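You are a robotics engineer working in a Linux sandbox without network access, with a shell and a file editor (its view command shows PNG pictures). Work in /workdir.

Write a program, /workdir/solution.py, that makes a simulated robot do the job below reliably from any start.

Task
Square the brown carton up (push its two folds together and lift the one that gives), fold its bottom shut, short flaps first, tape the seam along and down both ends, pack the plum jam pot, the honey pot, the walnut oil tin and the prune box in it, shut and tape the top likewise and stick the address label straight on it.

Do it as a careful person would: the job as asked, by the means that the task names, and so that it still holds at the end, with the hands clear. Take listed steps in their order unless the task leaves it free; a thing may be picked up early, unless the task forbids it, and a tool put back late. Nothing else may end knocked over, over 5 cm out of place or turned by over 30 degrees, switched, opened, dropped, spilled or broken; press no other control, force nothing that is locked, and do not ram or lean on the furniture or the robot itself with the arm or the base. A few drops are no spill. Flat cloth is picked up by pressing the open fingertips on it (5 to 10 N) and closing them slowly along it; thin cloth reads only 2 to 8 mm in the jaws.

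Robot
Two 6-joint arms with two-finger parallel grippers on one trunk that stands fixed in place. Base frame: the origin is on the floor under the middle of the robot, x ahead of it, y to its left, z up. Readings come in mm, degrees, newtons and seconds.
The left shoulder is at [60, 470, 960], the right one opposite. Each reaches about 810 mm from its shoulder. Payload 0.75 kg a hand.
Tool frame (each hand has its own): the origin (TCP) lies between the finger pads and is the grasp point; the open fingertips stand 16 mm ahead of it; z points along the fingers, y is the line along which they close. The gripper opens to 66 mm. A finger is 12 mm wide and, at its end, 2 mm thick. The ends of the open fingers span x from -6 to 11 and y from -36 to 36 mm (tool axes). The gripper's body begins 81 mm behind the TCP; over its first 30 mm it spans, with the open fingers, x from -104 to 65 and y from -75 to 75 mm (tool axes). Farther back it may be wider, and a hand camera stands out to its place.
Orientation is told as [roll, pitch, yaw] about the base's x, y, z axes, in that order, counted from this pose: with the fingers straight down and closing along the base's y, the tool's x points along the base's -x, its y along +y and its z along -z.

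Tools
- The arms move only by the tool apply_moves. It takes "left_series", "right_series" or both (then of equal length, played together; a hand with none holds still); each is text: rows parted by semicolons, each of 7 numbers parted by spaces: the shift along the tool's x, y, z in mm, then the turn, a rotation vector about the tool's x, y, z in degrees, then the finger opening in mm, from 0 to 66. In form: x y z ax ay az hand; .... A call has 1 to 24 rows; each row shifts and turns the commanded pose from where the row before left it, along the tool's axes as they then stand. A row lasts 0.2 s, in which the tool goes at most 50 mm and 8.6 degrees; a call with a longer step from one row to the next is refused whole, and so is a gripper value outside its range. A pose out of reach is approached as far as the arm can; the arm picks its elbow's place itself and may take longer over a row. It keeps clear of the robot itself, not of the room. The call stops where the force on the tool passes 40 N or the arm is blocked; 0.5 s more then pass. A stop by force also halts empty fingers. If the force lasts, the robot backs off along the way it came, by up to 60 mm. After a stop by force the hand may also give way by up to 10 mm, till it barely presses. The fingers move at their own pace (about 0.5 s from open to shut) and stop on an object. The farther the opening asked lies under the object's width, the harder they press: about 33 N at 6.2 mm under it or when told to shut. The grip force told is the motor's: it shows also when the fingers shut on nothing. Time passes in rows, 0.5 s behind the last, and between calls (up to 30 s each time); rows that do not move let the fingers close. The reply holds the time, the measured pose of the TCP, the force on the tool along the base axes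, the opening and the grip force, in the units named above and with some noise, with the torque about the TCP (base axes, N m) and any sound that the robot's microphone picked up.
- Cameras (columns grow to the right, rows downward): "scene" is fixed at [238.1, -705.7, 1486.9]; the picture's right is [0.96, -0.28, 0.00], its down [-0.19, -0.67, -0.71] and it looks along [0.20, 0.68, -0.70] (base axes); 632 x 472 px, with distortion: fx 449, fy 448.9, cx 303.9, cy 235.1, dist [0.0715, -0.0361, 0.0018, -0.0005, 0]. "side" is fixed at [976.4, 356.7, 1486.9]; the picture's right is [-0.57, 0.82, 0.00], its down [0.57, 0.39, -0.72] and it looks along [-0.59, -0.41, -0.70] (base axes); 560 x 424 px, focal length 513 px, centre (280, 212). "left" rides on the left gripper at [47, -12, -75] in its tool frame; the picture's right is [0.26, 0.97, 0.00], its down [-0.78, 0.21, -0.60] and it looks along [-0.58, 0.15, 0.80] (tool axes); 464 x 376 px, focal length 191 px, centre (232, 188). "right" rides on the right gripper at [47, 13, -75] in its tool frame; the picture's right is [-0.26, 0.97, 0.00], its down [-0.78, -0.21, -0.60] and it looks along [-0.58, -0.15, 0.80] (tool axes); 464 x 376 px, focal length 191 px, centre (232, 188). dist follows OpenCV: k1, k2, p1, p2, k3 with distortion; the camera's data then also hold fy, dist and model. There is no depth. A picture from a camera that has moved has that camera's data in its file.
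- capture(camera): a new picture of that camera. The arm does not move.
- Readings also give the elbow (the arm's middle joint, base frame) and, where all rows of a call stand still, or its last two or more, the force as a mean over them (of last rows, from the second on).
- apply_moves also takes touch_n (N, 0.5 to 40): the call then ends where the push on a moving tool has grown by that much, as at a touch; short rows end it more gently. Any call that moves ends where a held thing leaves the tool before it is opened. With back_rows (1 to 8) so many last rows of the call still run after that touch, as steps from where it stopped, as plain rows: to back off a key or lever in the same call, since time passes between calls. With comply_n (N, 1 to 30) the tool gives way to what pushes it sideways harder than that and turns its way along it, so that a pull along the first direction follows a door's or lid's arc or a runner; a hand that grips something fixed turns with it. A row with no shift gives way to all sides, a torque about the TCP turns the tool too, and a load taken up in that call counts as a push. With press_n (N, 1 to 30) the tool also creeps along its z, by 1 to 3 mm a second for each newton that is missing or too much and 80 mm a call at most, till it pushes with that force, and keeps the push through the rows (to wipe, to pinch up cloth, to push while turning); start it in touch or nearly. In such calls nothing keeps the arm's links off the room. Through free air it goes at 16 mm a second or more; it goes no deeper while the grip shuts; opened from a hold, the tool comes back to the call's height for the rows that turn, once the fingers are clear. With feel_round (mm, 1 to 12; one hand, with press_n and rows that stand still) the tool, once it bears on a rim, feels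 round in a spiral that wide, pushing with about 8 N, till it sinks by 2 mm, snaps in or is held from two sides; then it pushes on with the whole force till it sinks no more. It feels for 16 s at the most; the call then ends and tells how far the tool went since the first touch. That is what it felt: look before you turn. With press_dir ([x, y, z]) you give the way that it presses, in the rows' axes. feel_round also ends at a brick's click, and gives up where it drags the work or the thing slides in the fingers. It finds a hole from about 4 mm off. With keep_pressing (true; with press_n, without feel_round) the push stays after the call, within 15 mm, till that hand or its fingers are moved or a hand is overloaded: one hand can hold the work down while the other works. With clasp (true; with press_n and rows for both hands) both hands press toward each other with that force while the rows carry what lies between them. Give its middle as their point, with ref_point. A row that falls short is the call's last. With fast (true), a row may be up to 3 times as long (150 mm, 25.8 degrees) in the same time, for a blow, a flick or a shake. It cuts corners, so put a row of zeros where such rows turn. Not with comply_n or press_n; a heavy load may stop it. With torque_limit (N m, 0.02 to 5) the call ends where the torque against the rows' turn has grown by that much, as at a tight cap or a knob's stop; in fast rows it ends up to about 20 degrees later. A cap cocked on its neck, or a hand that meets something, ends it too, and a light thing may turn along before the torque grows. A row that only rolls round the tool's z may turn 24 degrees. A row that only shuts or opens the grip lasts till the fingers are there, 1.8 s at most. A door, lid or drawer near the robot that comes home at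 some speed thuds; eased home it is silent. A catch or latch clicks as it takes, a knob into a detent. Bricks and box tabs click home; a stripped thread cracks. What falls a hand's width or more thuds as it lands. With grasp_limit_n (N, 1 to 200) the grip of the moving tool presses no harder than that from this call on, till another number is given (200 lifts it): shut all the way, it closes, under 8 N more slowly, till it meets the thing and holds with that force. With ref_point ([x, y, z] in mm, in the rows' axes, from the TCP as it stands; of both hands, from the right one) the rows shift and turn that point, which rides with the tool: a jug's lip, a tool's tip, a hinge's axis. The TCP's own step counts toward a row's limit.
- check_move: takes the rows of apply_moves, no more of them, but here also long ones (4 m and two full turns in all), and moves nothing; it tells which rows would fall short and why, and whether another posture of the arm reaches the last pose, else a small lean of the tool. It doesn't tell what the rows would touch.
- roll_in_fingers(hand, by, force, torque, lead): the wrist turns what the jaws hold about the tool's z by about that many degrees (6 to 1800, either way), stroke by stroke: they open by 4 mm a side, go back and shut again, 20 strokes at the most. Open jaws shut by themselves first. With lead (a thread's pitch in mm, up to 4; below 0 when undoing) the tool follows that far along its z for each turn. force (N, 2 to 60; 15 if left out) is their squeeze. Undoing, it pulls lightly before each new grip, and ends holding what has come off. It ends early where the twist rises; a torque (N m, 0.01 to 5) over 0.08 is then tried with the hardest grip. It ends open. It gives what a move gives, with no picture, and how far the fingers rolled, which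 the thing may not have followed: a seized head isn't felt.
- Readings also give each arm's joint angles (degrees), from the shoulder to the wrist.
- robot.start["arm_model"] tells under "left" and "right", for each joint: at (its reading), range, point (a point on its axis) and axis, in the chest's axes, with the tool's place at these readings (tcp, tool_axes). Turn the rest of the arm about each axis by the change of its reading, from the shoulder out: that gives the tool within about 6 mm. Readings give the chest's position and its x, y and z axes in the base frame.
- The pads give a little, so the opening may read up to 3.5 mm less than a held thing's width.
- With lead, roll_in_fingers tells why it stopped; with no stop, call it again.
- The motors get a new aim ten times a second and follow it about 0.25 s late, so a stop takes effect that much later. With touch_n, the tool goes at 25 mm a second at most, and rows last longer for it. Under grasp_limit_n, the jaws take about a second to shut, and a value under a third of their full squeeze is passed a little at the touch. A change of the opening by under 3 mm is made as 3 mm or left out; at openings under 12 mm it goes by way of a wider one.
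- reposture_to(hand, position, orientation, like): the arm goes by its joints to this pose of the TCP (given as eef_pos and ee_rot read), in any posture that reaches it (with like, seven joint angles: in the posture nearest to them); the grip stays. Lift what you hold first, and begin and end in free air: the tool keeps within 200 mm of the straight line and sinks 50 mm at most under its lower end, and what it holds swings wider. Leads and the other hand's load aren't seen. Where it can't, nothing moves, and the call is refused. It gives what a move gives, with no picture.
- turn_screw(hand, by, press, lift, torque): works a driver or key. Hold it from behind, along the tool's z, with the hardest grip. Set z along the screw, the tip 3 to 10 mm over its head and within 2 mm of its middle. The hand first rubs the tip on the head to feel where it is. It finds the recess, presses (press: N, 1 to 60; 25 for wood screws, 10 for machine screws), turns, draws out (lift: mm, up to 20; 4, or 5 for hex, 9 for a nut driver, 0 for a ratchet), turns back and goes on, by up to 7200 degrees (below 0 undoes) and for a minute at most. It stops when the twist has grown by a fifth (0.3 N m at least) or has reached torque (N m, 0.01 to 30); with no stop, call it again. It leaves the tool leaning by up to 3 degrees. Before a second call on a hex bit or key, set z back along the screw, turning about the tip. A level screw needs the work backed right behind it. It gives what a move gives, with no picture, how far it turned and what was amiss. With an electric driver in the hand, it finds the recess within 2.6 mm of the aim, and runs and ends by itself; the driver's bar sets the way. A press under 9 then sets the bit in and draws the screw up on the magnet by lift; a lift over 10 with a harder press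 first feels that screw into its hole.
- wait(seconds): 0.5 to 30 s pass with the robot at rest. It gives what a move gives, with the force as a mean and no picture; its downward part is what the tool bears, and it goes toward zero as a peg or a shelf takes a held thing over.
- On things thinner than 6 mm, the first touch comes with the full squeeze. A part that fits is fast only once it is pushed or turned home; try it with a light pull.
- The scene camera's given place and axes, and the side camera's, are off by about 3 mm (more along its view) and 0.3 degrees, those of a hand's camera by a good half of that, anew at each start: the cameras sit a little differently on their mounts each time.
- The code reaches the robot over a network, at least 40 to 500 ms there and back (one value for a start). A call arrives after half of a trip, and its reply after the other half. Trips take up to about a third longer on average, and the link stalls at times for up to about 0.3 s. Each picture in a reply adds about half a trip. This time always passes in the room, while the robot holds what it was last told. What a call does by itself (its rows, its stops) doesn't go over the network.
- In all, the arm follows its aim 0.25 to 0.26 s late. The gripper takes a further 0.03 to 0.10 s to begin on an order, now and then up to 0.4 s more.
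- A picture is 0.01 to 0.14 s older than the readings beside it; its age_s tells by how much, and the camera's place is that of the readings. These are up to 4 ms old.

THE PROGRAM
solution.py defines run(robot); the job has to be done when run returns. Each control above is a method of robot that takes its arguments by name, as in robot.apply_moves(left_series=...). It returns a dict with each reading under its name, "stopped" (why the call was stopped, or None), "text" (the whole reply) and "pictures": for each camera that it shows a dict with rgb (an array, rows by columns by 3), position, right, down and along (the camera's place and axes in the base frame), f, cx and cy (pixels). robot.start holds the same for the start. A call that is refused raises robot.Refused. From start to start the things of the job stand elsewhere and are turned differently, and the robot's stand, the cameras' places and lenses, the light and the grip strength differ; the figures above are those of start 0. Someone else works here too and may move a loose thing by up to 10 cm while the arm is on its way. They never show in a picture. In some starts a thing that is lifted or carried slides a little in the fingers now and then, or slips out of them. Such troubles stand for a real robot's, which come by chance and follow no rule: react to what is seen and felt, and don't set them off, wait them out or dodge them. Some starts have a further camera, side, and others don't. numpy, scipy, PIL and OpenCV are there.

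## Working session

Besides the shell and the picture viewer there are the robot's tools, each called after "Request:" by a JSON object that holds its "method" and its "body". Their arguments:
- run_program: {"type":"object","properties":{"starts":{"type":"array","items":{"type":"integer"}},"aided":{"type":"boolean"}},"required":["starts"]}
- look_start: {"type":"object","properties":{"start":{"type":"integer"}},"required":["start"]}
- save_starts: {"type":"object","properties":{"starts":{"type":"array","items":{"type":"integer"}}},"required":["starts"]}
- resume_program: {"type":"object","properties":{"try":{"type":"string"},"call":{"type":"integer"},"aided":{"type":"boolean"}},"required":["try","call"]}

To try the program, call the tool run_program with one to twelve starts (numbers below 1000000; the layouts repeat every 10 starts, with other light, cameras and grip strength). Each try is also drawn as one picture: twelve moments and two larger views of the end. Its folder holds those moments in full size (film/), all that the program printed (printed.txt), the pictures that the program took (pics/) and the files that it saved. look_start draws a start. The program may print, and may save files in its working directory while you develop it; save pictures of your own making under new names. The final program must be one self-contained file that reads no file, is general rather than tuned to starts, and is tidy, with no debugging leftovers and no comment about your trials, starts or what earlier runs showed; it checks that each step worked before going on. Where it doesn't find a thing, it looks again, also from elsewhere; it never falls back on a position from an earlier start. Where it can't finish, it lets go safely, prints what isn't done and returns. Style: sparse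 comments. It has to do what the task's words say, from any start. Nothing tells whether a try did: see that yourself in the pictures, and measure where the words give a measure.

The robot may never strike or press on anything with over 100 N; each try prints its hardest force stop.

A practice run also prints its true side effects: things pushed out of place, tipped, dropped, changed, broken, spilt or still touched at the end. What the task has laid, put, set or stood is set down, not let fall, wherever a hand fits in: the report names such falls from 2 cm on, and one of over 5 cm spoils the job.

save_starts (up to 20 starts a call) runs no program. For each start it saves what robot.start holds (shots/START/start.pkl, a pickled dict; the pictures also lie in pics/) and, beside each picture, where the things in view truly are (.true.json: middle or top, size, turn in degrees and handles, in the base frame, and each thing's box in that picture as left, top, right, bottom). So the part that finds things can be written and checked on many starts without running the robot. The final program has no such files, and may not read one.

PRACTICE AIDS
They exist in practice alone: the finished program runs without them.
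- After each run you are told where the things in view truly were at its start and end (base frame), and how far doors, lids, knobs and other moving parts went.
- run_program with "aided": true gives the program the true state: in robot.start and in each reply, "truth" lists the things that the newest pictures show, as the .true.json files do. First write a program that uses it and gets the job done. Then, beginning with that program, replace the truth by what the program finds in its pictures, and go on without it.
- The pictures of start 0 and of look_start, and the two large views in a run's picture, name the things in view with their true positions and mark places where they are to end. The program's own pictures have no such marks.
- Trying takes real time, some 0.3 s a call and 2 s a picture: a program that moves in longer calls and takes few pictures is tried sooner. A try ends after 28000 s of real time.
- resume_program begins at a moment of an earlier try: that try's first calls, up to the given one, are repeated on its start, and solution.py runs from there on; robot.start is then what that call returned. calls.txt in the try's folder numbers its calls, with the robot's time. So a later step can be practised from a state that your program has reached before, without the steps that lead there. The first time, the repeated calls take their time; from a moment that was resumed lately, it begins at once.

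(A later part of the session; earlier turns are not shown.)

```bash
cd /workdir; cat dev/load.py dev/dry.py dev/crops.py; cat runs/056_start3/solution.py; cat tmp/pack.py
```

```text
import glob as _g
for _f in sorted(_g.glob('/workdir/src/*.py')): exec(compile(open(_f).read(),_f,'exec'))
import pickle,os,json,time
np.set_printoptions(precision=1,suppress=True,linewidth=200)
def fake_body(n):
    class R: start=pickle.load(open(f'/workdir/shots/{n}/start.pkl','rb'))
    return Body(R)
def set_cal(arms,values):
    for arm,own in zip(arms,values.reshape(2,18)):
        arm.offsets, arm.mount = own[:6], Pose.small(own[12:]); arm.base = Pose(arm.shoulder) @ Pose.small(own[6:12]) @ Pose(-arm.shoulder); arm.pose=arm.pose_at(arm.q)
def ortho(v,z,x0,x1,y0,y1,s,grid=50):
    xs=np.arange(x1,x0,-1/s); ys=np.arange(y1,y0,-1/s)
    P=np.stack([*np.meshgrid(xs,ys,indexing='ij'),np.full((len(xs),len(ys)),z)],-1); uv=v.project(P).astype(np.float32)
    im=cv2.remap(v.rgb[:,:,::-1].copy(),uv[...,0],uv[...,1],cv2.INTER_CUBIC)
    if grid:
        for x in range(int(np.ceil(x0/grid)*grid),int(x1),grid):
            cv2.line(im,(0,int((x1-x)*s)),(im.shape[1],int((x1-x)*s)),(255,255,0),1); cv2.putText(im,str(x),(2,int((x1-x)*s)-2),0,0.4,(255,255,255))
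        for y in range(int(np.ceil(y0/grid)*grid),int(y1),grid):
            cv2.line(im,(int((y1-y)*s),0),(int((y1-y)*s),im.shape[0]),(255,255,0),1); cv2.putText(im,str(y),(int((y1-y)*s)+2,12),0,0.4,(255,255,255))
    return im
def tile(ims,cols,path='/workdir/tmp/a.png',scale=1):
    h=max(i.shape[0] for i in ims); w=max(i.shape[1] for i in ims)
    ims=[cv2.copyMakeBorder(i,0,h-i.shape[0],0,w-i.shape[1],0) for i in ims]; ims+=[np.zeros_like(ims[0])]*(-len(ims)%cols)
    im=np.vstack([np.hstack(ims[i:i+cols]) for i in range(0,len(ims),cols)])
    cv2.imwrite(path,cv2.resize(im,None,fx=scale,fy=scale,interpolation=cv2.INTER_AREA if scale<1 else cv2.INTER_CUBIC))
def load_view(path):
    d=pickle.load(open(path,'rb')); v=View.__new__(View); v.__dict__.update(d); v.pose=Pose(*d['pose']); v.arm=d['arm']; return v
class DevMixin:
    """call counting, marks, truth, saved views"""
    n=0; truth={}
    def call(s,control,**k):
        r=super().call(control,**k); s.n+=1; s.last=r; s.last_control=control
        if r.get('truth'): s.truth={t['name'].replace('brown carton','c'):t for t in r['truth']}
        if control!='capture':
            pickle.dump((s.n,r['t'],bool(r.get('stopped')),[(a.q,a.aim_q,a.force,np.array(r.get(a.name+'_torque',[0,0,0])),a.width) for a in s.arms]),open('log.pkl','ab'))
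            extra=[l for l in r['text'].split('\n') if l.strip() and not l.startswith(('t:','left_','right_','chest')) and 'joints allow' not in l and 'stops so far' not in l]
            if extra or r.get('stopped'): print('  >>',s.n,str(r.get('stopped'))[:70],[e[:110] for e in extra if not e.startswith('stopped')])
        return r
    def mark(s,tag=''):
        if s.last_control=='capture': s.call('wait',seconds=0.5)
        def flat(o):
            if isinstance(o,Pose): return ('#P',o.p,o.R)
            if isinstance(o,Arm): return ('#A',o.name)
            if isinstance(o,dict): return {flat(k):flat(v) for k,v in o.items()}
            if isinstance(o,list): return [flat(v) for v in o]
            if type(o).__name__ in globals() and hasattr(o,'__dict__') and not isinstance(o,type): return ('#O',type(o).__name__,flat(o.__dict__))
            if isinstance(o,tuple): return ('#T',tuple(flat(v) for v in o))
            return o
        st=flat({k:v for k,v in s.__dict__.items() if k not in('robot','last','arms','left','right')}); arms=[flat(a.__dict__) for a in s.arms]
        pickle.dump((st,arms),open(f'state_{s.n}.pkl','wb')); print('MARK',tag,s.n)
    @classmethod
    def resume(cls,robot,run,n):
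        s=cls.__new__(cls); st,arms=pickle.load(open(f'/workdir/runs/{run}/state_{n}.pkl','rb'))
        s.arms=[Arm.__new__(Arm),Arm.__new__(Arm)]; s.left,s.right=s.arms
        def un(o):
            if isinstance(o,tuple):
                if o[0]=='#P': return Pose(o[1],o[2])
                if o[0]=='#A': return s.arms[o[1]=='right']
                if o[0]=='#T': return tuple(un(v) for v in o[1])
                if o[0]=='#O': x=globals()[o[1]].__new__(globals()[o[1]]); x.__dict__.update(un(o[2])); return x
            if isinstance(o,dict): return {un(k):un(v) for k,v in o.items()}
            if isinstance(o,list): return [un(v) for v in o]
            return o
        for a,d in zip(s.arms,arms): a.__dict__.update(un(d))
        s.__dict__.update(un(st)); s.robot=robot
        for a in s.arms:
            if not hasattr(a,'sent'): a.sent=a.aim_nominal; a.push=np.zeros(3); a.push_at=TIP
            if not hasattr(a,'lag'): a.lag=np.zeros(3)
            if not hasattr(a,'slip'): a.slip=np.zeros(6)
            if not hasattr(a,'load'): a.load=np.zeros((0,3))
        if not hasattr(s,'things'): s.things={'goods':[(Pose((450,310,770)),vec(130,100,32))],'gun':[(Pose((677,211,769)),vec(63,154,29))],'feeder':[(Pose((445,-340,778)),vec(80,60,38))]}
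        if robot is not None: s.last=robot.start
        return s
    def pic(s,cam,tag=None):
        name=cam if isinstance(cam,str) else cam.name
        v=View(s.call('capture',camera=name)['pictures'][name],{'left':s.left,'right':s.right}.get(name))
        s.keep(v,tag); return v
    def keep(s,v,tag=None):
        pickle.dump(dict(rgb=v.rgb,lens=v.lens,dist=v.dist,pose=(v.pose.p,v.pose.R),arm=v.arm and v.arm.name,truth=s.truth,tools=[(a.pose.p,a.pose.R,a.width) for a in s.arms]),open(f'v{s.n:04d}{"_"+tag if tag else ""}.pkl','wb'))
    def show(s,tag='',*names):
        o=[''.join(w[0] for w in n.split()[1:])+f"={t['now']:.0f}" for n,t in s.truth.items() if 'now' in t]
        c=s.truth.get('c'); print(tag,s.n,(c['centre'],c['yaw'],c['tilt']) if c else '',' '.join(o),*[(t['centre'],t['yaw'],t['tilt']) for n,t in s.truth.items() if any(k in n for k in names)])
    def snap(s,tag='',guess=None,cams=('scene',)):
        t={}
        for c in cams: s.pic(c); t.update(s.truth)
        s.truth=t
        if type(s.robot).__name__=='Fake': s.c=guess or s.c; s.things['carton']=s.c.boxes(); return s.c
        s.c=true_carton(t,guess or s.c); s.things['carton']=s.c.boxes(); print(tag,s.n,desc(s.c)); return s.c
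    def st(s,a,tag=''): print(' ',tag,a.name[0],a.pose.p,'e',a.pose.p-a.aim.p,'de',to_rotvec(a.pose.R@a.aim.R.T),'f',a.force,'w',a.width,'q',a.q.round().astype(int))
    def goto(s,a,pose,flip=False):
        q=[q for q in a.solutions(pose) if (q[4]<0)==flip]
        if not q: raise Failure(f'no posture {pose.p}')
        s.swing({a:q[0]})
class Dev(DevMixin,Traveller):
    @classmethod
    def fresh(cls,robot,n):
        s=cls(robot); set_cal(s.arms,pickle.load(open(f'/workdir/dev/cal{n}.pkl','rb')))
        dx,dy,dw={3:(2,-6,-0.6),14:(5.5,0.5,0.3)}[n]; g=(Pose((473+dx,-40+dy,0),rot_z(dw))@Pose((-473,40,0))).inv
        for a in s.arms: a.base=g@a.base; a.pose=a.pose_at(a.q)
        return s
def tip(p,R): return Pose.placing(TIP,np.asarray(p,float),R)
def cam_aim(a,pos,target,down):
    cam=Pose(vec(47,-12,-75),axes(vec(-.58,.15,.8),x=vec(.26,.97,0))) if a.name=='left' else Pose(vec(47,13,-75),axes(vec(-.58,-.15,.8),x=vec(-.26,.97,0)))
    return Pose(pos,axes(np.asarray(target,float)-pos,y=np.asarray(down,float)))@cam.inv
def gunpose(p,az,beta):
    t=heading(az); return Pose(p,np.column_stack([cosd(beta)*t+sind(beta)*Z,-sind(beta)*t+cosd(beta)*Z,np.cross(t,Z)]))
def look_pose(a,pos,target,down=Z,off=18):
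    P=cam_aim(a,pos,target,down); right=unit(np.cross(down,np.asarray(target,float)-pos))
    return P.turned(-off*right,np.asarray(pos,float))
def rate(a,poses):
    o=[]
    for q in a.solutions(poses[0]):
        p=a.track(dense(poses),q)
        if p is not None: o.append((round(min(a.margin(x) for x in p)),round(min(abs(x[4]) for x in p)),bool(q[4]<0),p))
    return o
def gap(a,qa,ga,c,qc,gc):
    from scipy.spatial.distance import cdist
    (A,ra),(B,rb)=a.shell(qa,ga),c.shell(qc,gc); return (cdist(A,B)-ra[:,None]-rb).min()
def read_log(run):
    o=[]; f=open(_g.glob(f'/workdir/runs/{run}*/log.pkl')[0],'rb')
    while True:
        try: o.append(pickle.load(f))
        except EOFError: return o
def jac(a,q):
    P=a.nominal(q); J=[]
    for e in np.eye(6):
        Q=a.nominal(q+0.01*e); J.append(np.r_[(Q.p-P.p)/1000/np.radians(0.01),to_rotvec(Q.R@P.R.T)/0.01])
    return np.array(J).T
def true_carton(truth,guess):
    """fit the model to the listed parts"""
    obs=[]; folds=dict(guess.folds); sh=guess.shear
    for n,t in truth.items():
        w=n.split()
        if w[0]!='c' or len(w)==2: continue
        if len(w)==1: obs.append((lambda c:c.wall('front').p,t['centre']))
        elif w[2]=='wall': obs.append((lambda c,s=w[1]:c.wall(s).p,t['centre'])); sh=t['now'] if w[1]!='back' else 180-t['now']
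        else:
            e=TOP if w[2]=='top' else BOTTOM; folds[w[1],e]=t['now']
            obs.append((lambda c,s=w[1],e=e:c.hinge(s,e).p,t['pivot'])); obs.append((lambda c,s=w[1],e=e:c.flap(s,e)@vec(0,0,38),t['centre']))
    mk=lambda x:Carton(guess.pose@Pose.small(x),sh,folds)
    r=least_squares(lambda x:np.concatenate([f(mk(x))-p for f,p in obs]+[1e-3*x]),np.zeros(6))
    if np.abs(r.fun).max()>2.5: print('  truth fit',np.abs(r.fun).max().round(1))
    return mk(r.x)
def desc(c):
    P=c.pose; return f"p{P.p} az{P.yaw:.1f} up{P.R[:,2].round(2).tolist()} sh{c.shear:.0f} "+' '.join(f"{s[0]}{'t' if e>0 else 'b'}={v:.0f}" for (s,e),v in c.folds.items() if abs(v)>2)
def lying(x,y,yaw=0,shear=2): 
    c=Carton(Pose(R=axes(X,x=Y)),shear); return c.but(Pose((x,y,742),rot_z(yaw))@Pose(-c.wall('front').p)@c.pose)
def upright(x,y,az,shear=90,folds=None,end=BOTTOM,gap=0): return Carton(Pose((x,y,0),rot_z(az)@rot_x(180*(end==BOTTOM))),shear,folds).resting(gap)
GUNPTS=np.vstack([block((-12,170),(0,30),(-29,29),step=25),block((174,294),(23,43),(-20,20),step=25)]+[vec(103,60,0)+50*heading(a)+Z*z for a in range(0,360,30) for z in (-25,25)])
def true_gun(t,guess):
    t=t['red tape gun']
    def f(x):
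        G=guess@Pose.small(x); r=[G@vec(140,50.5,0)-t['centre'],(np.degrees(np.arccos(np.clip(-G.R[2,2],-1,1)))-t['tilt'])*np.ones(1),1e-2*x]
        if abs(G.R[2,0])<0.93: r.append(cosd(np.degrees(np.arcsin(G.R[2,0])))*wrap(G.yaw-180-t['yaw'])*np.ones(1))
        else: r.append(np.zeros(1))
        if 'handles' in t: r.append(G@vec(234,33.5,0)-t['handles'][0])
        return np.concatenate(r)
    return guess@Pose.small(least_squares(f,np.zeros(6)).x)
# kinematic dry run of solution.py: python dev/dry.py [start]
import sys,os,runpy
exec(open('/workdir/dev/load.py').read())
class Fake:
    dry=True
    class Refused(Exception): pass
    def __init__(s,n):
        s.start=pickle.load(open(f'/workdir/shots/{n}/start.pkl','rb')); s.truth=json.load(open(f'/workdir/shots/{n}/pics/000_scene.true.json'))['things']
    def reply(s,**k):
        b=sys._getframe(2).f_locals['self']; r=dict(stopped=None,text='',t=0,truth=s.truth)
        for a in b.arms:
            P=a.nominal(a.aim_q); r.update({a.name+'_eef_pos':P.p,a.name+'_ee_rot':Rotation.from_matrix(P.R@DOWN).as_euler('xyz',degrees=True),a.name+'_joint angles':np.insert(a.aim_q,2,0),a.name+'_contact_force':[0,0,0],a.name+'_grip_width':a.grip})
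        from scipy.spatial.distance import cdist
        (A,ra),(B,rb)=[a.shell(a.aim_q,a.grip) for a in b.arms]; d=(cdist(A,B)-ra[:,None]-rb).min()
        low=[(P[:len(PALM),2]-740).min() for P in (A,B)]; mg=[a.margin(a.aim_q) for a in b.arms]
        if d<25 or min(low)<8 or min(mg)<6 or min(abs(a.aim_q[4]) for a in b.arms)<8: print('call',b.n+1,'gap %.0f'%d,'palm',np.round(low),'margin',np.round(mg),'q4',[round(a.aim_q[4]) for a in b.arms],file=sys.stderr)
        return r
    def apply_moves(s,**k):
        for key,v in k.items():
            if key.endswith('series'):
                for row in v.split(';'):
                    x=np.array(row.split(),float); assert norm(x[:3])<=50 and norm(x[3:6])<=8.6,(key,x)
        return s.reply()
    def wait(s,**k): return s.reply()
    def reposture_to(s,**k):
        b=sys._getframe(1).f_locals['self']; a=[a for a in b.arms if a.name==k['hand']][0]; a.aim_q=np.delete(k['like'],2); return s.reply()
    def capture(s,camera): return dict(pictures={camera:s.start['pictures'].get(camera,s.start['pictures']['scene'])},truth=s.truth)
os.makedirs('/workdir/tmp/dry',exist_ok=True); os.chdir('/workdir/tmp/dry')
import io,contextlib
with contextlib.redirect_stdout(io.StringIO() if '-v' not in sys.argv else sys.stdout) as o:
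    runpy.run_path('/workdir/solution.py')['run'](Fake(int(sys.argv[1]) if len(sys.argv)>1 else 3))
print('dry ok')
# python dev/crops.py RUN cam x y z half scale cols [n n n] -> tmp/a.png ; cam in scene|side|left|right
import sys
exec(open('/workdir/dev/load.py').read())
run,cam=sys.argv[1:3]; x,y,z,h,sc,cols=map(float,sys.argv[3:9]); want=[int(a) for a in sys.argv[9:]]; ims=[]; h=int(h)
for p in sorted(_g.glob(f'/workdir/runs/{run}*/v*.pkl')):
    v=load_view(p); n=int(os.path.basename(p)[1:5]); name=v.arm or ('scene' if v.rgb.shape[1]>600 else 'side')
    if name not in cam.split(',') or want and n not in want: continue
    im=v.rgb[:,:,::-1]
    if h:
        c=v.project(vec(x,y,z)).astype(int); im=cv2.copyMakeBorder(im,h,h,h,h,0)[max(0,c[1]):max(0,c[1])+2*h,max(0,c[0]):max(0,c[0])+2*h]
    im=cv2.resize(im,None,fx=sc,fy=sc,interpolation=cv2.INTER_CUBIC if sc>1 else cv2.INTER_AREA); cv2.putText(im,str(n),(3,14),0,0.5,(255,255,0)); ims.append(im)
tile(ims,int(cols))
exec(open('/workdir/dev/load.py').read())
def run(robot):
    b=Dev.resume(robot,'048_start3',398); L=b.left; R=b.right; c=b.c; real=type(robot).__name__!='Fake'
    def W(p,az,r,t,ps=0,out=0,f=10):
        C=Pose(p,rot_z(az)@rot_x(180-r)); o={}
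        for a,sg in ((L,1),(R,-1)):
            o[a]=tip(C@vec(sg*(113.5+22*sind(abs(t))+out),0,18),rot_z(ps)@C.R@axes(vec(-sg*cosd(t),0,sind(t)),y=-Z)),40,-sg*f*C.R[:,0]
        return o
    def J(ws,lag=None): return {a:[(w[a][0]+(lag[a] if lag else 0),*w[a][1:]) for w in ws] for a in (L,R)}
    def rep(t,guess=None):
        cc=b.snap(t,guess)
        for a in (L,R): print('   ',a.name,cc.pose.inv@(a.pose@vec(2.5,20,16)),cc.pose.inv@(a.pose@vec(2.5,-20,16)),'e',a.pose.p-a.aim.p)
    p,az=c.pose.p,c.pose.yaw; mid=vec(420,-20,928); goal=vec(410,-30,792.3); L.push_at=TIP
    turn=lambda s:W(mid,90,180*s,36*max(0,1-3*s)-36*max(0,3*s-2))
    rest=[W(p+25*Z,az+10,0,36,6)]+[turn(s) for s in np.linspace(0,1,13)]+[W(goal,88,180,-36)]
    for a in (R,L): a.grip=40; b.travel(a,[W(p,az,0,36,6,o)[a][0] for o in (25,0)]+[w[a][0] for w in rest])
    b.settle({a:w[0] for a,w in W(p,az,0,36,6,8).items()}); rep('near')
    b.lead(J([W(p,az,0,36,6,0,2),W(p,az,0,36,6,0,10)])); rep('clasped'); lag={a:a.lag for a in (L,R)}; b.mark('clasped')
    b.follow(J(rest[:2],lag),speed=12,rest=1); rep('up')
    if b.c.pose.p[2]<900 and real: return
    for k in range(3): b.follow(J(rest[2+4*k:6+4*k],lag),speed=12,rest=1); rep('turn',b.c.but(b.c.pose@Pose(R=rot_x(-60))))
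    b.follow(J([W(goal+30*Z,88,180,-36)],lag),speed=12); b.lead(J([W(goal+z*Z,88,180,-36) for z in (15,6,0)])); rep('down'); b.mark('down')
    b.follow(J([W(goal,88,180,-36,0,0,0),W(goal+10*Z,88,180,-36,0,30,0)]),speed=10,rest=1); rep('free'); b.mark('upright')
import sys
exec(open('/workdir/dev/load.py').read())
from scipy.optimize import minimize
b=Dev.resume(None,'056_start3',430); L=b.left
BODY=np.vstack([block((-25,25),(-75,75),(-105,-81),step=13),block((-40,22),(-22,22),(-200,-100),step=25),block((-104,-55),(-30,30),(-140,-95),step=13),block((38,65),(-24,24),(-100,-72),step=14)])
ITEMS=[('pot',26,26,62),('pot',26,26,62),('tin',35,20,60),('box',42.5,22.5,40)]
def sdbox(P,half):
    d=np.abs(P)-half; return norm(np.maximum(d,0))+np.minimum(d.max(-1),0)
def outline(it):
    n,a,w,h=it
    if n=='pot': return 26*np.array([heading(k) for k in range(0,360,15)])
    P=block((-a,a),(-w,w),(0,0),step=8); return P[(np.abs(P[:,0])>a-.1)|(np.abs(P[:,1])>w-.1)]
OUT=[outline(i) for i in ITEMS]
def sd(it,F,P):
    n,a,w,h=it; Q=F.inv@P-h/2*Z
    if n=='pot': return sdbox(np.c_[norm(Q[:,:2]),Q[:,2]],vec(26,h/2))
    return sdbox(Q,vec(a,w,h/2))
def terms(x,C,aL,aS,order):
    x=x.reshape(4,4); F=[Pose((u,v,0),rot_z(ps)) for u,v,ps,lam in x]; o=[]
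    for k,i in enumerate(order):
        it=ITEMS[i]; lam=x[i,3]; T=F[i]@Pose((0,0,it[3]-6),axes(vec(-sind(lam),0,-cosd(lam)),x=X))
        fing=FINGER+Y*(it[2]+4); H=T@np.vstack([BODY,fing,fing*vec(1,-1,1)])
        h=H[:,2]-94; cl=[]
        for ax,half,a in ((1,75,aL),(0,110,aS)):
            r=np.abs(H[:,ax])-half; edge=vec(76*sind(a),76*cosd(a))
            inner=np.where(h<0,-r,np.maximum(-r,h*sind(a)-r*cosd(a))); cl.append(np.maximum(inner,h-edge[1]).min())
        P=F[i]@OUT[i]; cl+=[75-np.abs(P[:,1]).max(),110-np.abs(P[:,0]).max()]
        for j in order[:k]: cl+=[sd(ITEMS[j],F[j],P+20*Z).min(),sd(ITEMS[j],F[j],H).min()+3]
        w=(C@T).ahead(-200).p+vec(0,0,747)-L.shoulder; cl.append((575-norm(w))/2+15); cl.append(40-abs(lam)+10)
        o+=cl
    return np.array(o)
aL,aS,cx,cy,az=map(float,sys.argv[1:6]); C=Pose((cx,cy,0),rot_z(az)); rng=np.random.default_rng(0); res=[]; t0=time.time()

seeds={'cols':[(-30,42,90,0),(30,45,90,0),(-30,-33,90,20),(30,-27,90,20)],
'cols2':[(-30,-42,90,20),(30,-45,90,20),(-30,33,90,0),(30,27,90,0)],
'cols3':[(-30,-42,90,20),(30,45,90,0),(-30,33,90,0),(30,-27,90,20)],
'cross':[(4,45,90,0),(4,-45,90,20),(65,0,180,25),(-60,0,0,25)],
'three':[(0,20,90,0),(0,-42,90,20),(62,-10,90,10),(-62,-10,90,10)],
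'ends':[(55,-40,90,20),(55,25,90,0),(-55,-20,90,10),(0,-10,90,10)]}
for name,x in seeds.items():
  best=[]
  for order in ([0,1,2,3],[3,2,1,0]):
    m=np.array(x,float).ravel(); sg=np.tile([5,5,8,5.],4)
    for it in range(38):
        P=m+sg*rng.normal(size=(44,16)); f=np.array([-np.log(np.exp(-terms(p,C,aL,aS,order)/1.0).sum()) for p in P]); E=P[np.argsort(-f)[:9]]
        sg=0.75*sg+0.25*np.sqrt(((E-m)**2).mean(0)); m=E.mean(0)
    best.append((terms(m,C,aL,aS,order).min(),order,m.reshape(4,4)))
  s,o,x=max(best,key=lambda r:r[0]); print(sys.argv[1:3],name,'%.1f'%s,[(ITEMS[i][0],*np.r_[x[i,:2],wrap(x[i,2]),x[i,3]].round().astype(int).tolist()) for i in o])
```

View /workdir/start0/pics/000_scene.png

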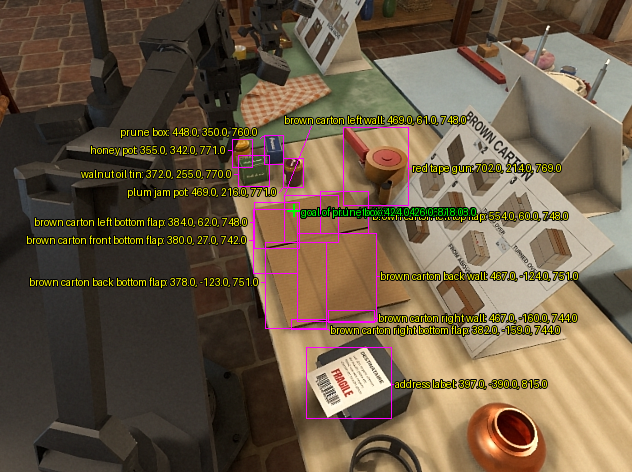

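```bash
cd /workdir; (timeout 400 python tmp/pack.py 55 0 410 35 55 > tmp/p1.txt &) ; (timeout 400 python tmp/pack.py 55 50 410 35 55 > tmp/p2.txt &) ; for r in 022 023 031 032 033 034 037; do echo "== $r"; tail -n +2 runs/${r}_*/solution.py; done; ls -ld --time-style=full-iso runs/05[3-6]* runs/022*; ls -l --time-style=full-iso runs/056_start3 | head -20
```

```text
== 022
def run(robot):
    b=Dev.fresh(robot,3); L=b.left; R=b.right
    def snap(t,cam='side'): b.pic(cam); b.show(t)
    hold=vec(482,-62,752)
    def RS(f,a=0): return rot_y(f)@rot_z(a)@axes(X,x=-Y)
    def low(g): return vec(2.5,g/2+1,16)
    def sp(x,z,y=-92,g=66): return Pose.placing(low(g),vec(x,y,z),RS(38))
    RL=axes(heading(-75,-50),x=Z)
    b.goto(R,sp(320,860)); b.goto(L,tip(hold+80*Z,RL)); b.move(L,(tip(hold+15*Z,RL),0)); b.move(L,tip(hold-2*Z,RL),speed=5); P0=L.aim
    for k in range(4): b.bear_down(L,7)
    snap('hold'); b.st(L)
    b.move(R,sp(330,760),speed=15); b.move(R,sp(335,744),speed=5,rest=1); b.settle({R:sp(335,744)}); print(R.pose@low(66))
    b.move(R,R.aim+20*X,speed=4,rest=2); print(R.pose@low(66))
    cx=b.truth['c']['centre'][0]-50.5; dy=b.truth['c']['centre'][1]-35
    def arc(a,r,g=66,y=-92,f=38,t=0): return Pose.placing(low(g),vec(cx-r*cosd(a),y+dy,748+r*sind(a)),RS(f,t))
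    b.lead({R:[arc(4,68),arc(10,63),arc(18,56),arc(26,50),arc(34,47),arc(38,46),arc(38,46)]}); print(R.pose@low(66),R.force); snap('a40',R)
    P=R.aim
    b.move(R,[(P@Pose((0,k*8,0)),66-16*k) for k in (1,2,3)]+[(P@Pose((0,31,0)),0)],speed=4,rest=3); b.st(R); snap('grip',R); b.mark('grip')
    b.move(L,P0,speed=8); b.move(L,P0+vec(0,0,25),speed=10); b.move(L,P0+vec(-20,170,120)); snap('unheld')
    cx=b.truth['c']['centre'][0]-50.5; dy=b.truth['c']['centre'][1]-35
    def flap(a,th=2,r=46,y=-92,t=0): return tip(vec(cx-r*cosd(a),y+dy+150*(1-cosd(th)),746+150*sind(th)+r*sind(a)),RS(a,t))
    b.lead({R:[flap(a) for a in (50,60,70,80,90,95,95)]}); b.st(R); snap('a95')
    b.lead({R:[flap(a) for a in (80,65,62)]}); snap('a62')
    b.set_grip(R,40); b.move(R,R.aim.ahead(-55),speed=10); snap('free'); b.mark('free')
== 023
def run(robot):
    b=Dev.resume(robot,'022_start3',46); L=b.left; R=b.right
    def snap(t,cam='side'): b.pic(cam); b.show(t)
    def RS(f,a=0): return rot_y(f)@rot_z(a)@axes(X,x=-Y)
    def K():
        c=b.truth['c']; return Pose(vec(*c['centre'][:2],742),rot_z(c['yaw']+90))@Pose((-50.5,0,0))
    def flap(k,a,th=2,r=42,y=-200,t=0): return k@tip(vec(-r*cosd(a),y+150*(1-cosd(th)),3.7+150*sind(th)+r*sind(a)),RS(a,t))
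    k=K(); G=flap(k,41)
    b.move(R,(G.ahead(-55),30)); b.move(R,G,speed=10); b.settle({R:G}); b.set_grip(R,0); b.st(R); snap('grip')
    k=Pose((405,30,742))
    b.move(R,flap(k,41),speed=10); b.settle({R:flap(k,41)}); snap('dragged')
    b.move(R,flap(k,90),turn=4); b.settle({R:flap(k,90)}); b.st(R); snap('90')
    b.call('wait',seconds=20); b.st(R); snap('90w')
    b.move(R,flap(k,55),turn=4); b.set_grip(R,30); b.call('wait',seconds=1); snap('rel'); b.call('wait',seconds=20); snap('relw')
    k=K(); G=flap(k,52); b.move(R,G); b.set_grip(R,0)
    RP=axes(heading(-8,-41),x=Y); RP=axes(heading(-8,-41),x=-Y); pin=k@vec(-50,-65,2)
    b.goto(L,tip(pin+vec(-70,60,110),RP)); b.move(L,tip(pin+vec(-40,10,30),RP),speed=15);  b.move(L,tip(pin+vec(0,0,6),RP),speed=8); b.settle({L:tip(pin+vec(0,0,6),RP)}); b.move(L,L.aim-6*Z,speed=4); b.press({L:-15*Z},rest=1); print(L.pose@TIP,pin); b.st(L); snap('pin'); b.mark('pin')
    b.lead({R:[flap(k,52,t) for t in (6,12,20,30,40,50)]},limit=25); b.st(R); snap('t50')
    b.lead({R:[flap(k,52,t) for t in (60,70,80,90,100,110,116,116)]}); b.st(R); print(L.pose@TIP); snap('t116'); b.mark('t116')
    b.move(R,[flap(k,52,t) for t in (105,95,90,80)],speed=8); b.st(R); snap('t80')
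    b.set_grip(R,40); b.move(R,R.aim.ahead(-60),speed=10); snap('free'); b.mark('free')
== 031
def run(robot):
    b=Dev.resume(robot,'030_start3',132); L=b.left; R=b.right; BB,FB=('back',BOTTOM),('front',BOTTOM)
    c0=b.snap('0',lying(454,16,0,67).but(folds={BB:-50})); x,y,az=420,-30,43
    g=c0.flap(*BB).inv@(R.pose@TIP); print(g)
    gr=lambda c:c.grasp(*BB,g[0],g[2],-1); gl=lambda c:c.grasp(*FB,-82,42,1)
    out=[]
    for s in np.linspace(0,1,13):
        psi=74*s; w=(az-90)*np.clip((s-0.2)/0.7,0,1)
        out.append(c0.but(Pose(c0.pose.p+(vec(x,y,0)-c0.pose.p)*s,rot_z(w)@rot_y(psi)@c0.pose.R),folds={BB:-50+9*(cosd(psi)-1.4*sind(psi))}).resting(18))
    b.move(R,[gr(c) for c in out[:7]],speed=15,rest=1); b.snap('half',out[6]); print('   ',desc(out[6]))
    b.move(R,[gr(c) for c in out[7:]],speed=15,rest=1); b.snap('up',out[-1]); print('   ',desc(out[-1]))
    c=upright(x,y,az,67,{BB:-42}); b.move(R,gr(c),speed=8,rest=1); b.settle({R:gr(c)}); b.snap('down',c)
    c=upright(x,y,az,67,{BB:-30}); b.move(R,gr(c),speed=8,rest=1); b.settle({R:gr(c)}); c=b.snap('down',c); b.mark('stood')
    G=gl(c.but(folds={FB:-12})); b.goto(L,G.ahead(-80)); b.move(L,(G.ahead(-50),50)); b.move(L,G,speed=10); b.settle({L:G}); b.set_grip(L,0); b.st(L); b.snap('L')
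    sq=lambda t:upright(x,y,az,t,{BB:-30,FB:-22},gap=3)
    def shear(ts):
        b.lead({R:[gr(sq(t)) for t in ts],L:[gl(sq(t)) for t in ts]},speed=10); b.st(L); b.st(R); b.snap(f't{ts[-1]}')
    shear([70,80,90,100,110]); shear([120,130,138,146,146]); b.mark('t146'); shear([130,115,100,90,90])
    b.set_grip(L,50); b.move(L,L.aim.ahead(-60)); b.snap('Lfree'); b.mark('Lfree')
== 032
def run(robot):
    b=Dev.resume(robot,'031_start3',177); L=b.left; R=b.right; BB,FB=('back',BOTTOM),('front',BOTTOM)
    c=b.c; g=c.flap(*BB).inv@(R.pose@TIP); gr=lambda c:c.grasp(*BB,g[0],g[2],-1)
    b.goto(L,Pose((380,330,1080),DOWN))
    b.move(R,[gr(upright(420,-30,44,90,{BB:f})) for f in (-20,-10,0)],speed=8,turn=4); b.snap('0')
    b.move(R,[gr(upright(405,5,66,90,{BB:0},gap=3))],speed=12,turn=4); G=gr(upright(405,5,66,90,{BB:10})); b.move(R,G,speed=6); b.settle({R:G}); b.snap('10')
    b.move(R,gr(upright(405,5,66,90,{BB:-3})),speed=6); b.set_grip(R,50); b.move(R,R.aim.ahead(-60)); c=b.snap('free',upright(405,5,66,90,{BB:-15})); b.mark('free')
    def hand(c,side,y,z,tilt=0,grip=66):
        roll=1 if side=='left' else -1
        Rm=rot_x(tilt)@axes(-Z,x=ROLL[side]*X); local=vec(2.5,0,16)+Y*np.sign(Rm[1,1])*grip/2
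        return c.hinge(side,BOTTOM)@Pose.placing(local,vec(0,y,z),Rm)
    ROLL={'left':1,'right':1}; S={L:'left',R:'right'}
    def arc(c,side,a,r=46,tilt=12): return hand(c,side,r*sind(a)-4*cosd(a),r*cosd(a)+2*sind(a),tilt)
    if type(robot).__name__=='Fake':
        for a in S:
            for ro in (1,-1):
                ROLL[S[a]]=ro; ps=[hand(c,S[a],-30,95,12),hand(c,S[a],-28,46,12)]+[arc(c,S[a],k) for k in range(0,121,15)]; print(a.name,ro,[o[:3] for o in rate(a,ps)],ps[-1].R[:,0],ps[-1].R[:,2],file=__import__('sys').stderr)
        ROLL.update(left=1,right=1)
    for a in S: b.goto(a,hand(c,S[a],-30,95,12))
    b.follow({a:hand(c,S[a],-28,46,12) for a in S},speed=15); b.settle({a:hand(c,S[a],-28,46,12) for a in S})
    b.follow({a:[arc(c,S[a],k) for k in (0,15,30,45)] for a in S},speed=6,rest=1); b.snap('45'); b.st(L); b.st(R)
    b.follow({a:[arc(c,S[a],k) for k in (60,75,90,105,115)] for a in S},speed=6,rest=1); b.settle({a:arc(c,S[a],115) for a in S}); b.snap('115',cams=('left','right','scene')); b.st(L); b.st(R); b.mark('115')
    b.follow({a:[arc(c,S[a],k) for k in (100,85,70,55)]+[hand(c,S[a],20,90,12)] for a in S},speed=10,rest=1); c=b.snap('rel',cams=('left','right','scene')); b.mark('rel')
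== 033
def run(robot):
    b=Dev.resume(robot,'032_start3',191); L=b.left; R=b.right; c=b.c; S={L:'left',R:'right'}
    def hand(side,y,z,tilt=0,grip=66):
        Rm=rot_x(tilt)@axes(-Z,x=X); local=vec(2.5,0,16)+Y*np.sign(Rm[1,1])*grip/2
        return c.hinge(side,BOTTOM)@Pose.placing(local,vec(0,y,z),Rm)
    def arc(side,a,r=48,load=1):
        T=5.8*(min(a,12)+0.33*max(0,a-12))*load
        return hand(side,r*sind(a)-4*cosd(a),r*cosd(a)+2*sind(a),12+8*min(1,a/120)),66,c.hinge(side,BOTTOM).R@vec(0,cosd(a),-sind(a))*T/r
    for a in S: a.grip=66; b.goto(a,hand(S[a],-30,95,12))
    b.follow({a:hand(S[a],-28,48,12) for a in S},speed=15); b.settle({a:hand(S[a],-28,48,12) for a in S})
    def rep(t):
        cc=b.snap(t)
        for a in S: print('   ',a.name,cc.hinge(S[a],BOTTOM).inv@(a.pose@vec(2.5,-a.width/2,16)),a.pose.p-a.aim.p,a.width)
    b.follow({a:[arc(S[a],k) for k in (0,15,30,45)] for a in S},speed=6,rest=1); rep('45')
    b.follow({a:[arc(S[a],k) for k in (60,75,90)] for a in S},speed=6,rest=1); rep('90')
    b.follow({a:[arc(S[a],k) for k in (105,118)] for a in S},speed=6,rest=1); rep('118'); b.mark('118')
    b.follow({a:[arc(S[a],k) for k in (130,138)] for a in S},speed=6,rest=1); rep('138')
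    b.follow({a:[(hand(S[a],27,-39,20,w),w,-3*Z) for w in (55,44)]+[(hand(S[a],23,-41,20,24),24,-3*Z)] for a in S},speed=6,rest=2); rep('pinch'); b.mark('pinch')
    b.follow({a:[(hand(S[a],32,-34,20,50),50,-3*Z)]+[arc(S[a],k,load=l) for k,l in ((120,.5),(105,.2),(90,0))]+[hand(S[a],42,60,15)] for a in S},speed=10,rest=1); c=b.snap('rel',cams=('left','right','scene')); b.mark('rel')
== 034
def run(robot):
    b=Dev.resume(robot,'033_start3',208); L=b.left; R=b.right; c=b.c; S={L:'left',R:'right'}; ALL=('left','right','scene')
    def hand(side,y,z,tilt=0,grip=66):
        Rm=rot_x(tilt)@axes(-Z,x=X); local=vec(2.5,0,16)+Y*np.sign(Rm[1,1])*grip/2
        return c.hinge(side,BOTTOM)@Pose.placing(local,vec(0,y,z),Rm)
    def arc(side,a,r=48,load=1):
        T=5.8*(min(a,12)+0.33*max(0,a-12))*load
        return hand(side,r*sind(a)-4*cosd(a),r*cosd(a)+2*sind(a),12+8*min(1,a/120)),66,c.hinge(side,BOTTOM).R@vec(0,cosd(a),-sind(a))*T/r
    c1=upright(412,25,52,87,c.folds); M=c1.pose@c.pose.inv
    b.follow({a:(M@a.aim,a.grip,0*Z) for a in S},speed=8,turn=3,rest=1); c=b.snap('yawed',c1)
    b.follow({a:[(hand(S[a],32,-34,20,50),50,-3*Z)]+[arc(S[a],k,load=l) for k,l in ((120,.5),(105,.2),(90,0))]+[hand(S[a],42,45,12)] for a in S},speed=10,rest=1)
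    b.travel(L,tip(vec(380,200,1030),axes(heading(-40,-50),x=-Z))); b.travel(R,tip(vec(440,-130,1030),axes(heading(95,-45),x=-Z))); c=b.snap('rel',cams=ALL); b.mark('rel')
    S={L:'front',R:'back'}; az=c.pose.yaw
    RM={L:axes(heading(az-90,-50),x=-Z),R:axes(heading(az+48,-42),x=-Z)}
    def pt(a,y,z,u=0): return tip(c.hinge(S[a],BOTTOM)@vec(0,y,z)+u*c.pose.R[:,0],RM[a])
    def larc(a,k,r=52,load=1,u=0):
        T=8.0*(min(k+6,12)+0.33*max(0,k-6))*load
        return pt(a,r*sind(k)-7*cosd(k),r*cosd(k)+7*sind(k),u),0,c.hinge(S[a],BOTTOM).R@vec(0,cosd(k),-sind(k))*T/r
    def rep(t):
        cc=b.snap(t)
        for a in S: print('   ',a.name,cc.hinge(S[a],BOTTOM).inv@(a.pose@TIP),a.pose.p-a.aim.p,a.force)
    b.follow({a:[(pt(a,-40,100),0),pt(a,-30,52)] for a in S},speed=15); b.settle({a:pt(a,-30,52) for a in S})
    b.follow({a:[larc(a,k) for k in (-6,10,25,45)] for a in S},speed=6,rest=1); rep('45')
    b.follow({a:[larc(a,k) for k in (60,75,90)] for a in S},speed=6,rest=1); rep('90'); b.mark('90')
    b.follow({a:[larc(a,k) for k in (100,110)] for a in S},speed=4,rest=1); rep('110')
    b.follow({a:[larc(a,k,load=l) for k,l in ((90,.6),(70,.3),(50,0))]+[pt(a,10,80)] for a in S},speed=8,rest=1); c=b.snap('rel',cams=ALL); b.mark('rel')
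== 037
def run(robot):
    b=Dev.resume(robot,'034_start3',220); L=b.left; R=b.right; c=b.c; ALL=('left','right','scene')
    S={L:'front',R:'back'}; az=c.pose.yaw; U=c.pose.R[:,0]
    RM={L:axes(heading(az-80,-45),x=-Z),R:axes(heading(az+48,-42),x=-Z)}
    def pt(a,y,z,u=0): return tip(c.hinge(S[a],BOTTOM)@vec(0,y,z)+u*U,RM[a])
    def larc(a,k,r=58,load=1,down=0):
        T=9.0*(min(k+6,12)+0.33*max(0,k-6))*load
        return pt(a,r*sind(k)-7*cosd(k),r*cosd(k)+7*sind(k)),0,c.hinge(S[a],BOTTOM).R@vec(0,cosd(k),-sind(k))*T/r-down*Z
    def rep(t):
        cc=b.snap(t)
        for a in S: H=cc.hinge(S[a],BOTTOM); print('   ',a.name,H.inv@(a.pose@TIP),(a.pose.p-a.aim.p)@H.R,a.force@H.R)
    R.grip=0; L.grip=0
    b.travel(R,[pt(R,-35,10),pt(R,-8,0)]); b.travel(L,[pt(L,-35,70),pt(L,-25,56)])
    b.settle({L:pt(L,-22,60),R:pt(R,-7,0)}); rep('ready')
    for k in (0,12,24,36,48,60,75,90):
        w=larc(L,k,58-max(0,k-48)*0.2,down=1); b.lead({L:w,R:(pt(R,-7,0),0,-w[2]*vec(1,1,0))},limit=25)
        if k in (12,24,48,90): rep(k)
    b.mark('front')
    b.follow({L:[larc(L,k,50,load=l) for k,l in ((75,.6),(60,.2),(45,0))]+[pt(L,5,60),pt(L,-25,30),pt(L,-15,0)],R:[(pt(R,-12,0),0,0*Z)]*3+[pt(R,-30,0),pt(R,-30,58),pt(R,-24,58)]},speed=10,rest=1); c=b.snap('half')
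    b.settle({R:pt(R,-22,58),L:pt(L,-8,0)})
    for k in (0,12,24,36,48,60,75,90):
        w=larc(R,k,58-max(0,k-48)*0.2,down=1); b.lead({R:w,L:(pt(L,-8,0),0,-w[2]*vec(1,1,0))},limit=25)
    rep(k)
    b.follow({R:[larc(R,k,50,load=l) for k,l in ((75,.6),(60,.2),(45,0))]+[pt(R,15,75)],L:[(pt(L,-12,0),0,0*Z)]*3+[pt(L,-50,30)]},speed=8,rest=1); c=b.snap('tent'); b.mark('tent')
    RM[R]=axes(heading(az+40,-36),x=-Z); side=c.hinge('back',BOTTOM).R[:,1]
    top=lambda z:tip(c.pose@vec(70,0,-50.5-z),RM[R])
    b.move(R,[(R.aim+25*Z,66),top(85)]); b.settle({R:top(62)})
    b.lead({R:[(top(z),66,-f*Z) for z,f in ((45,2),(32,6),(20,9),(7,12))]}); b.press({R:-15*Z},rest=1); c=b.snap('held',cams=ALL); b.st(R); print(c.pose.inv@(R.pose@TIP)); b.mark('held')
drwxr-xr-x 4 agent agent 4096 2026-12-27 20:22:55.119009885 +0000 runs/022_start3
drwxr-xr-x 4 agent agent 4096 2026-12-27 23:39:41.719507868 +0000 runs/053_start3
drwxr-xr-x 4 agent agent 4096 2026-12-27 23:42:28.067514884 +0000 runs/054_start3
drwxr-xr-x 4 agent agent 4096 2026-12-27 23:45:41.367523037 +0000 runs/055_start3
drwxr-xr-x 4 agent agent 4096 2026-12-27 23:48:58.431531349 +0000 runs/056_start3
total 8360
-rw-r--r-- 1 agent agent    9482 1970-01-01 00:00:00.000000000 +0000 calls.txt
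drwxr-xr-x 2 agent agent    4096 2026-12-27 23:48:58.419531349 +0000 film
-rw-r--r-- 1 agent agent 1262640 1970-01-01 00:00:00.000000000 +0000 film.png
-rw-r--r-- 1 agent agent   16696 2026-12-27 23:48:09.604881897 +0000 log.pkl
drwxr-xr-x 2 agent agent    4096 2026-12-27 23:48:07.327111627 +0000 pics
-rw-r--r-- 1 agent agent    1891 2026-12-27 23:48:09.608104419 +0000 printed.txt
-rw-r--r-- 1 agent agent    1771 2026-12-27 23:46:46.337308509 +0000 solution.py
-rw-r--r-- 1 agent agent   11548 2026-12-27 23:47:19.266539672 +0000 state_413.pkl
-rw-r--r-- 1 agent agent   11664 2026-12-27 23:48:00.677574871 +0000 state_427.pkl
-rw-r--r-- 1 agent agent   11559 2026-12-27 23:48:09.608104419 +0000 state_430.pkl
-rw-r--r-- 1 agent agent  898833 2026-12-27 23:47:13.201154893 +0000 v0409.pkl
-rw-r--r-- 1 agent agent  898833 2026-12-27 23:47:17.591122623 +0000 v0412.pkl
-rw-r--r-- 1 agent agent  898833 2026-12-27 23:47:25.941573156 +0000 v0415.pkl
-rw-r--r-- 1 agent agent  898833 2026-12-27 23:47:32.240260101 +0000 v0417.pkl
-rw-r--r-- 1 agent agent  898833 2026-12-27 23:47:38.720983057 +0000 v0419.pkl
-rw-r--r-- 1 agent agent  898951 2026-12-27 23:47:45.846158893 +0000 v0421.pkl
-rw-r--r-- 1 agent agent  898949 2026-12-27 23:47:57.340767395 +0000 v0426.pkl
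-rw-r--r-- 1 agent agent  898844 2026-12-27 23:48:07.339317356 +0000 v0429.pkl
```

```bash
cd /workdir; sleep 100; cat tmp/p1.txt tmp/p2.txt; tail -3 runs/056_start3/calls.txt
```

```text
['55', '0'] cols 4.2 [('box', 26, -28, 89, 8), ('tin', -27, -32, 89, 18), ('pot', 31, 45, 83, -19), ('pot', -31, 38, 94, -16)]
['55', '0'] cols2 4.2 [('box', 27, 28, 90, -7), ('tin', -27, 29, 91, -1), ('pot', 37, -45, 110, 33), ('pot', -30, -40, 84, 29)]
['55', '0'] cols3 4.0 [('box', 27, -28, 90, 18), ('tin', -31, 30, 92, -11), ('pot', 30, 45, 90, -11), ('pot', -31, -41, 74, 29)]
['55', '0'] cross 3.0 [('pot', 15, 43, 92, -14), ('pot', 14, -45, 89, 19), ('tin', 70, -1, 180, 27), ('box', -50, 0, 0, 24)]
['55', '0'] three 0.4 [('box', -46, -12, 47, 23), ('tin', 40, -23, 107, 25), ('pot', -11, -48, 109, 26), ('pot', 9, 37, 92, 2)]
['55', '0'] ends 2.9 [('box', 5, -24, 65, 17), ('tin', -41, -4, 59, 17), ('pot', 30, 44, 88, -6), ('pot', 57, -36, 128, 34)]
['55', '50'] cols 5.1 [('box', 8, -27, 90, 8), ('tin', -47, -31, 88, 19), ('pot', 46, 44, 85, -17), ('pot', -40, 40, 90, -11)]
['55', '50'] cols2 4.4 [('box', 38, 28, 90, -7), ('tin', -24, 30, 89, -3), ('pot', 36, -45, 83, 23), ('pot', -41, -40, 85, 26)]
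['55', '50'] cols3 4.4 [('box', 18, -28, 89, 18), ('tin', -37, 30, 87, -6), ('pot', 42, 45, 96, -16), ('pot', -44, -41, 89, 20)]
['55', '50'] cross 6.6 [('box', -60, 3, 0, 12), ('tin', 68, -3, 180, 24), ('pot', 6, -42, 77, 20), ('pot', 11, 42, 90, -13)]
['55', '50'] three 4.6 [('pot', 21, 43, 88, -9), ('pot', -1, -43, 94, 15), ('tin', 58, -20, 99, 20), ('box', -52, 12, 89, 0)]
['55', '50'] ends 6.7 [('box', -2, -23, 87, 12), ('tin', -55, -8, 83, 12), ('pot', 49, 39, 88, -2), ('pot', 54, -36, 117, 31)]
428 574.8 s apply_moves
429 574.8 s capture
430 576.0 s wait
```

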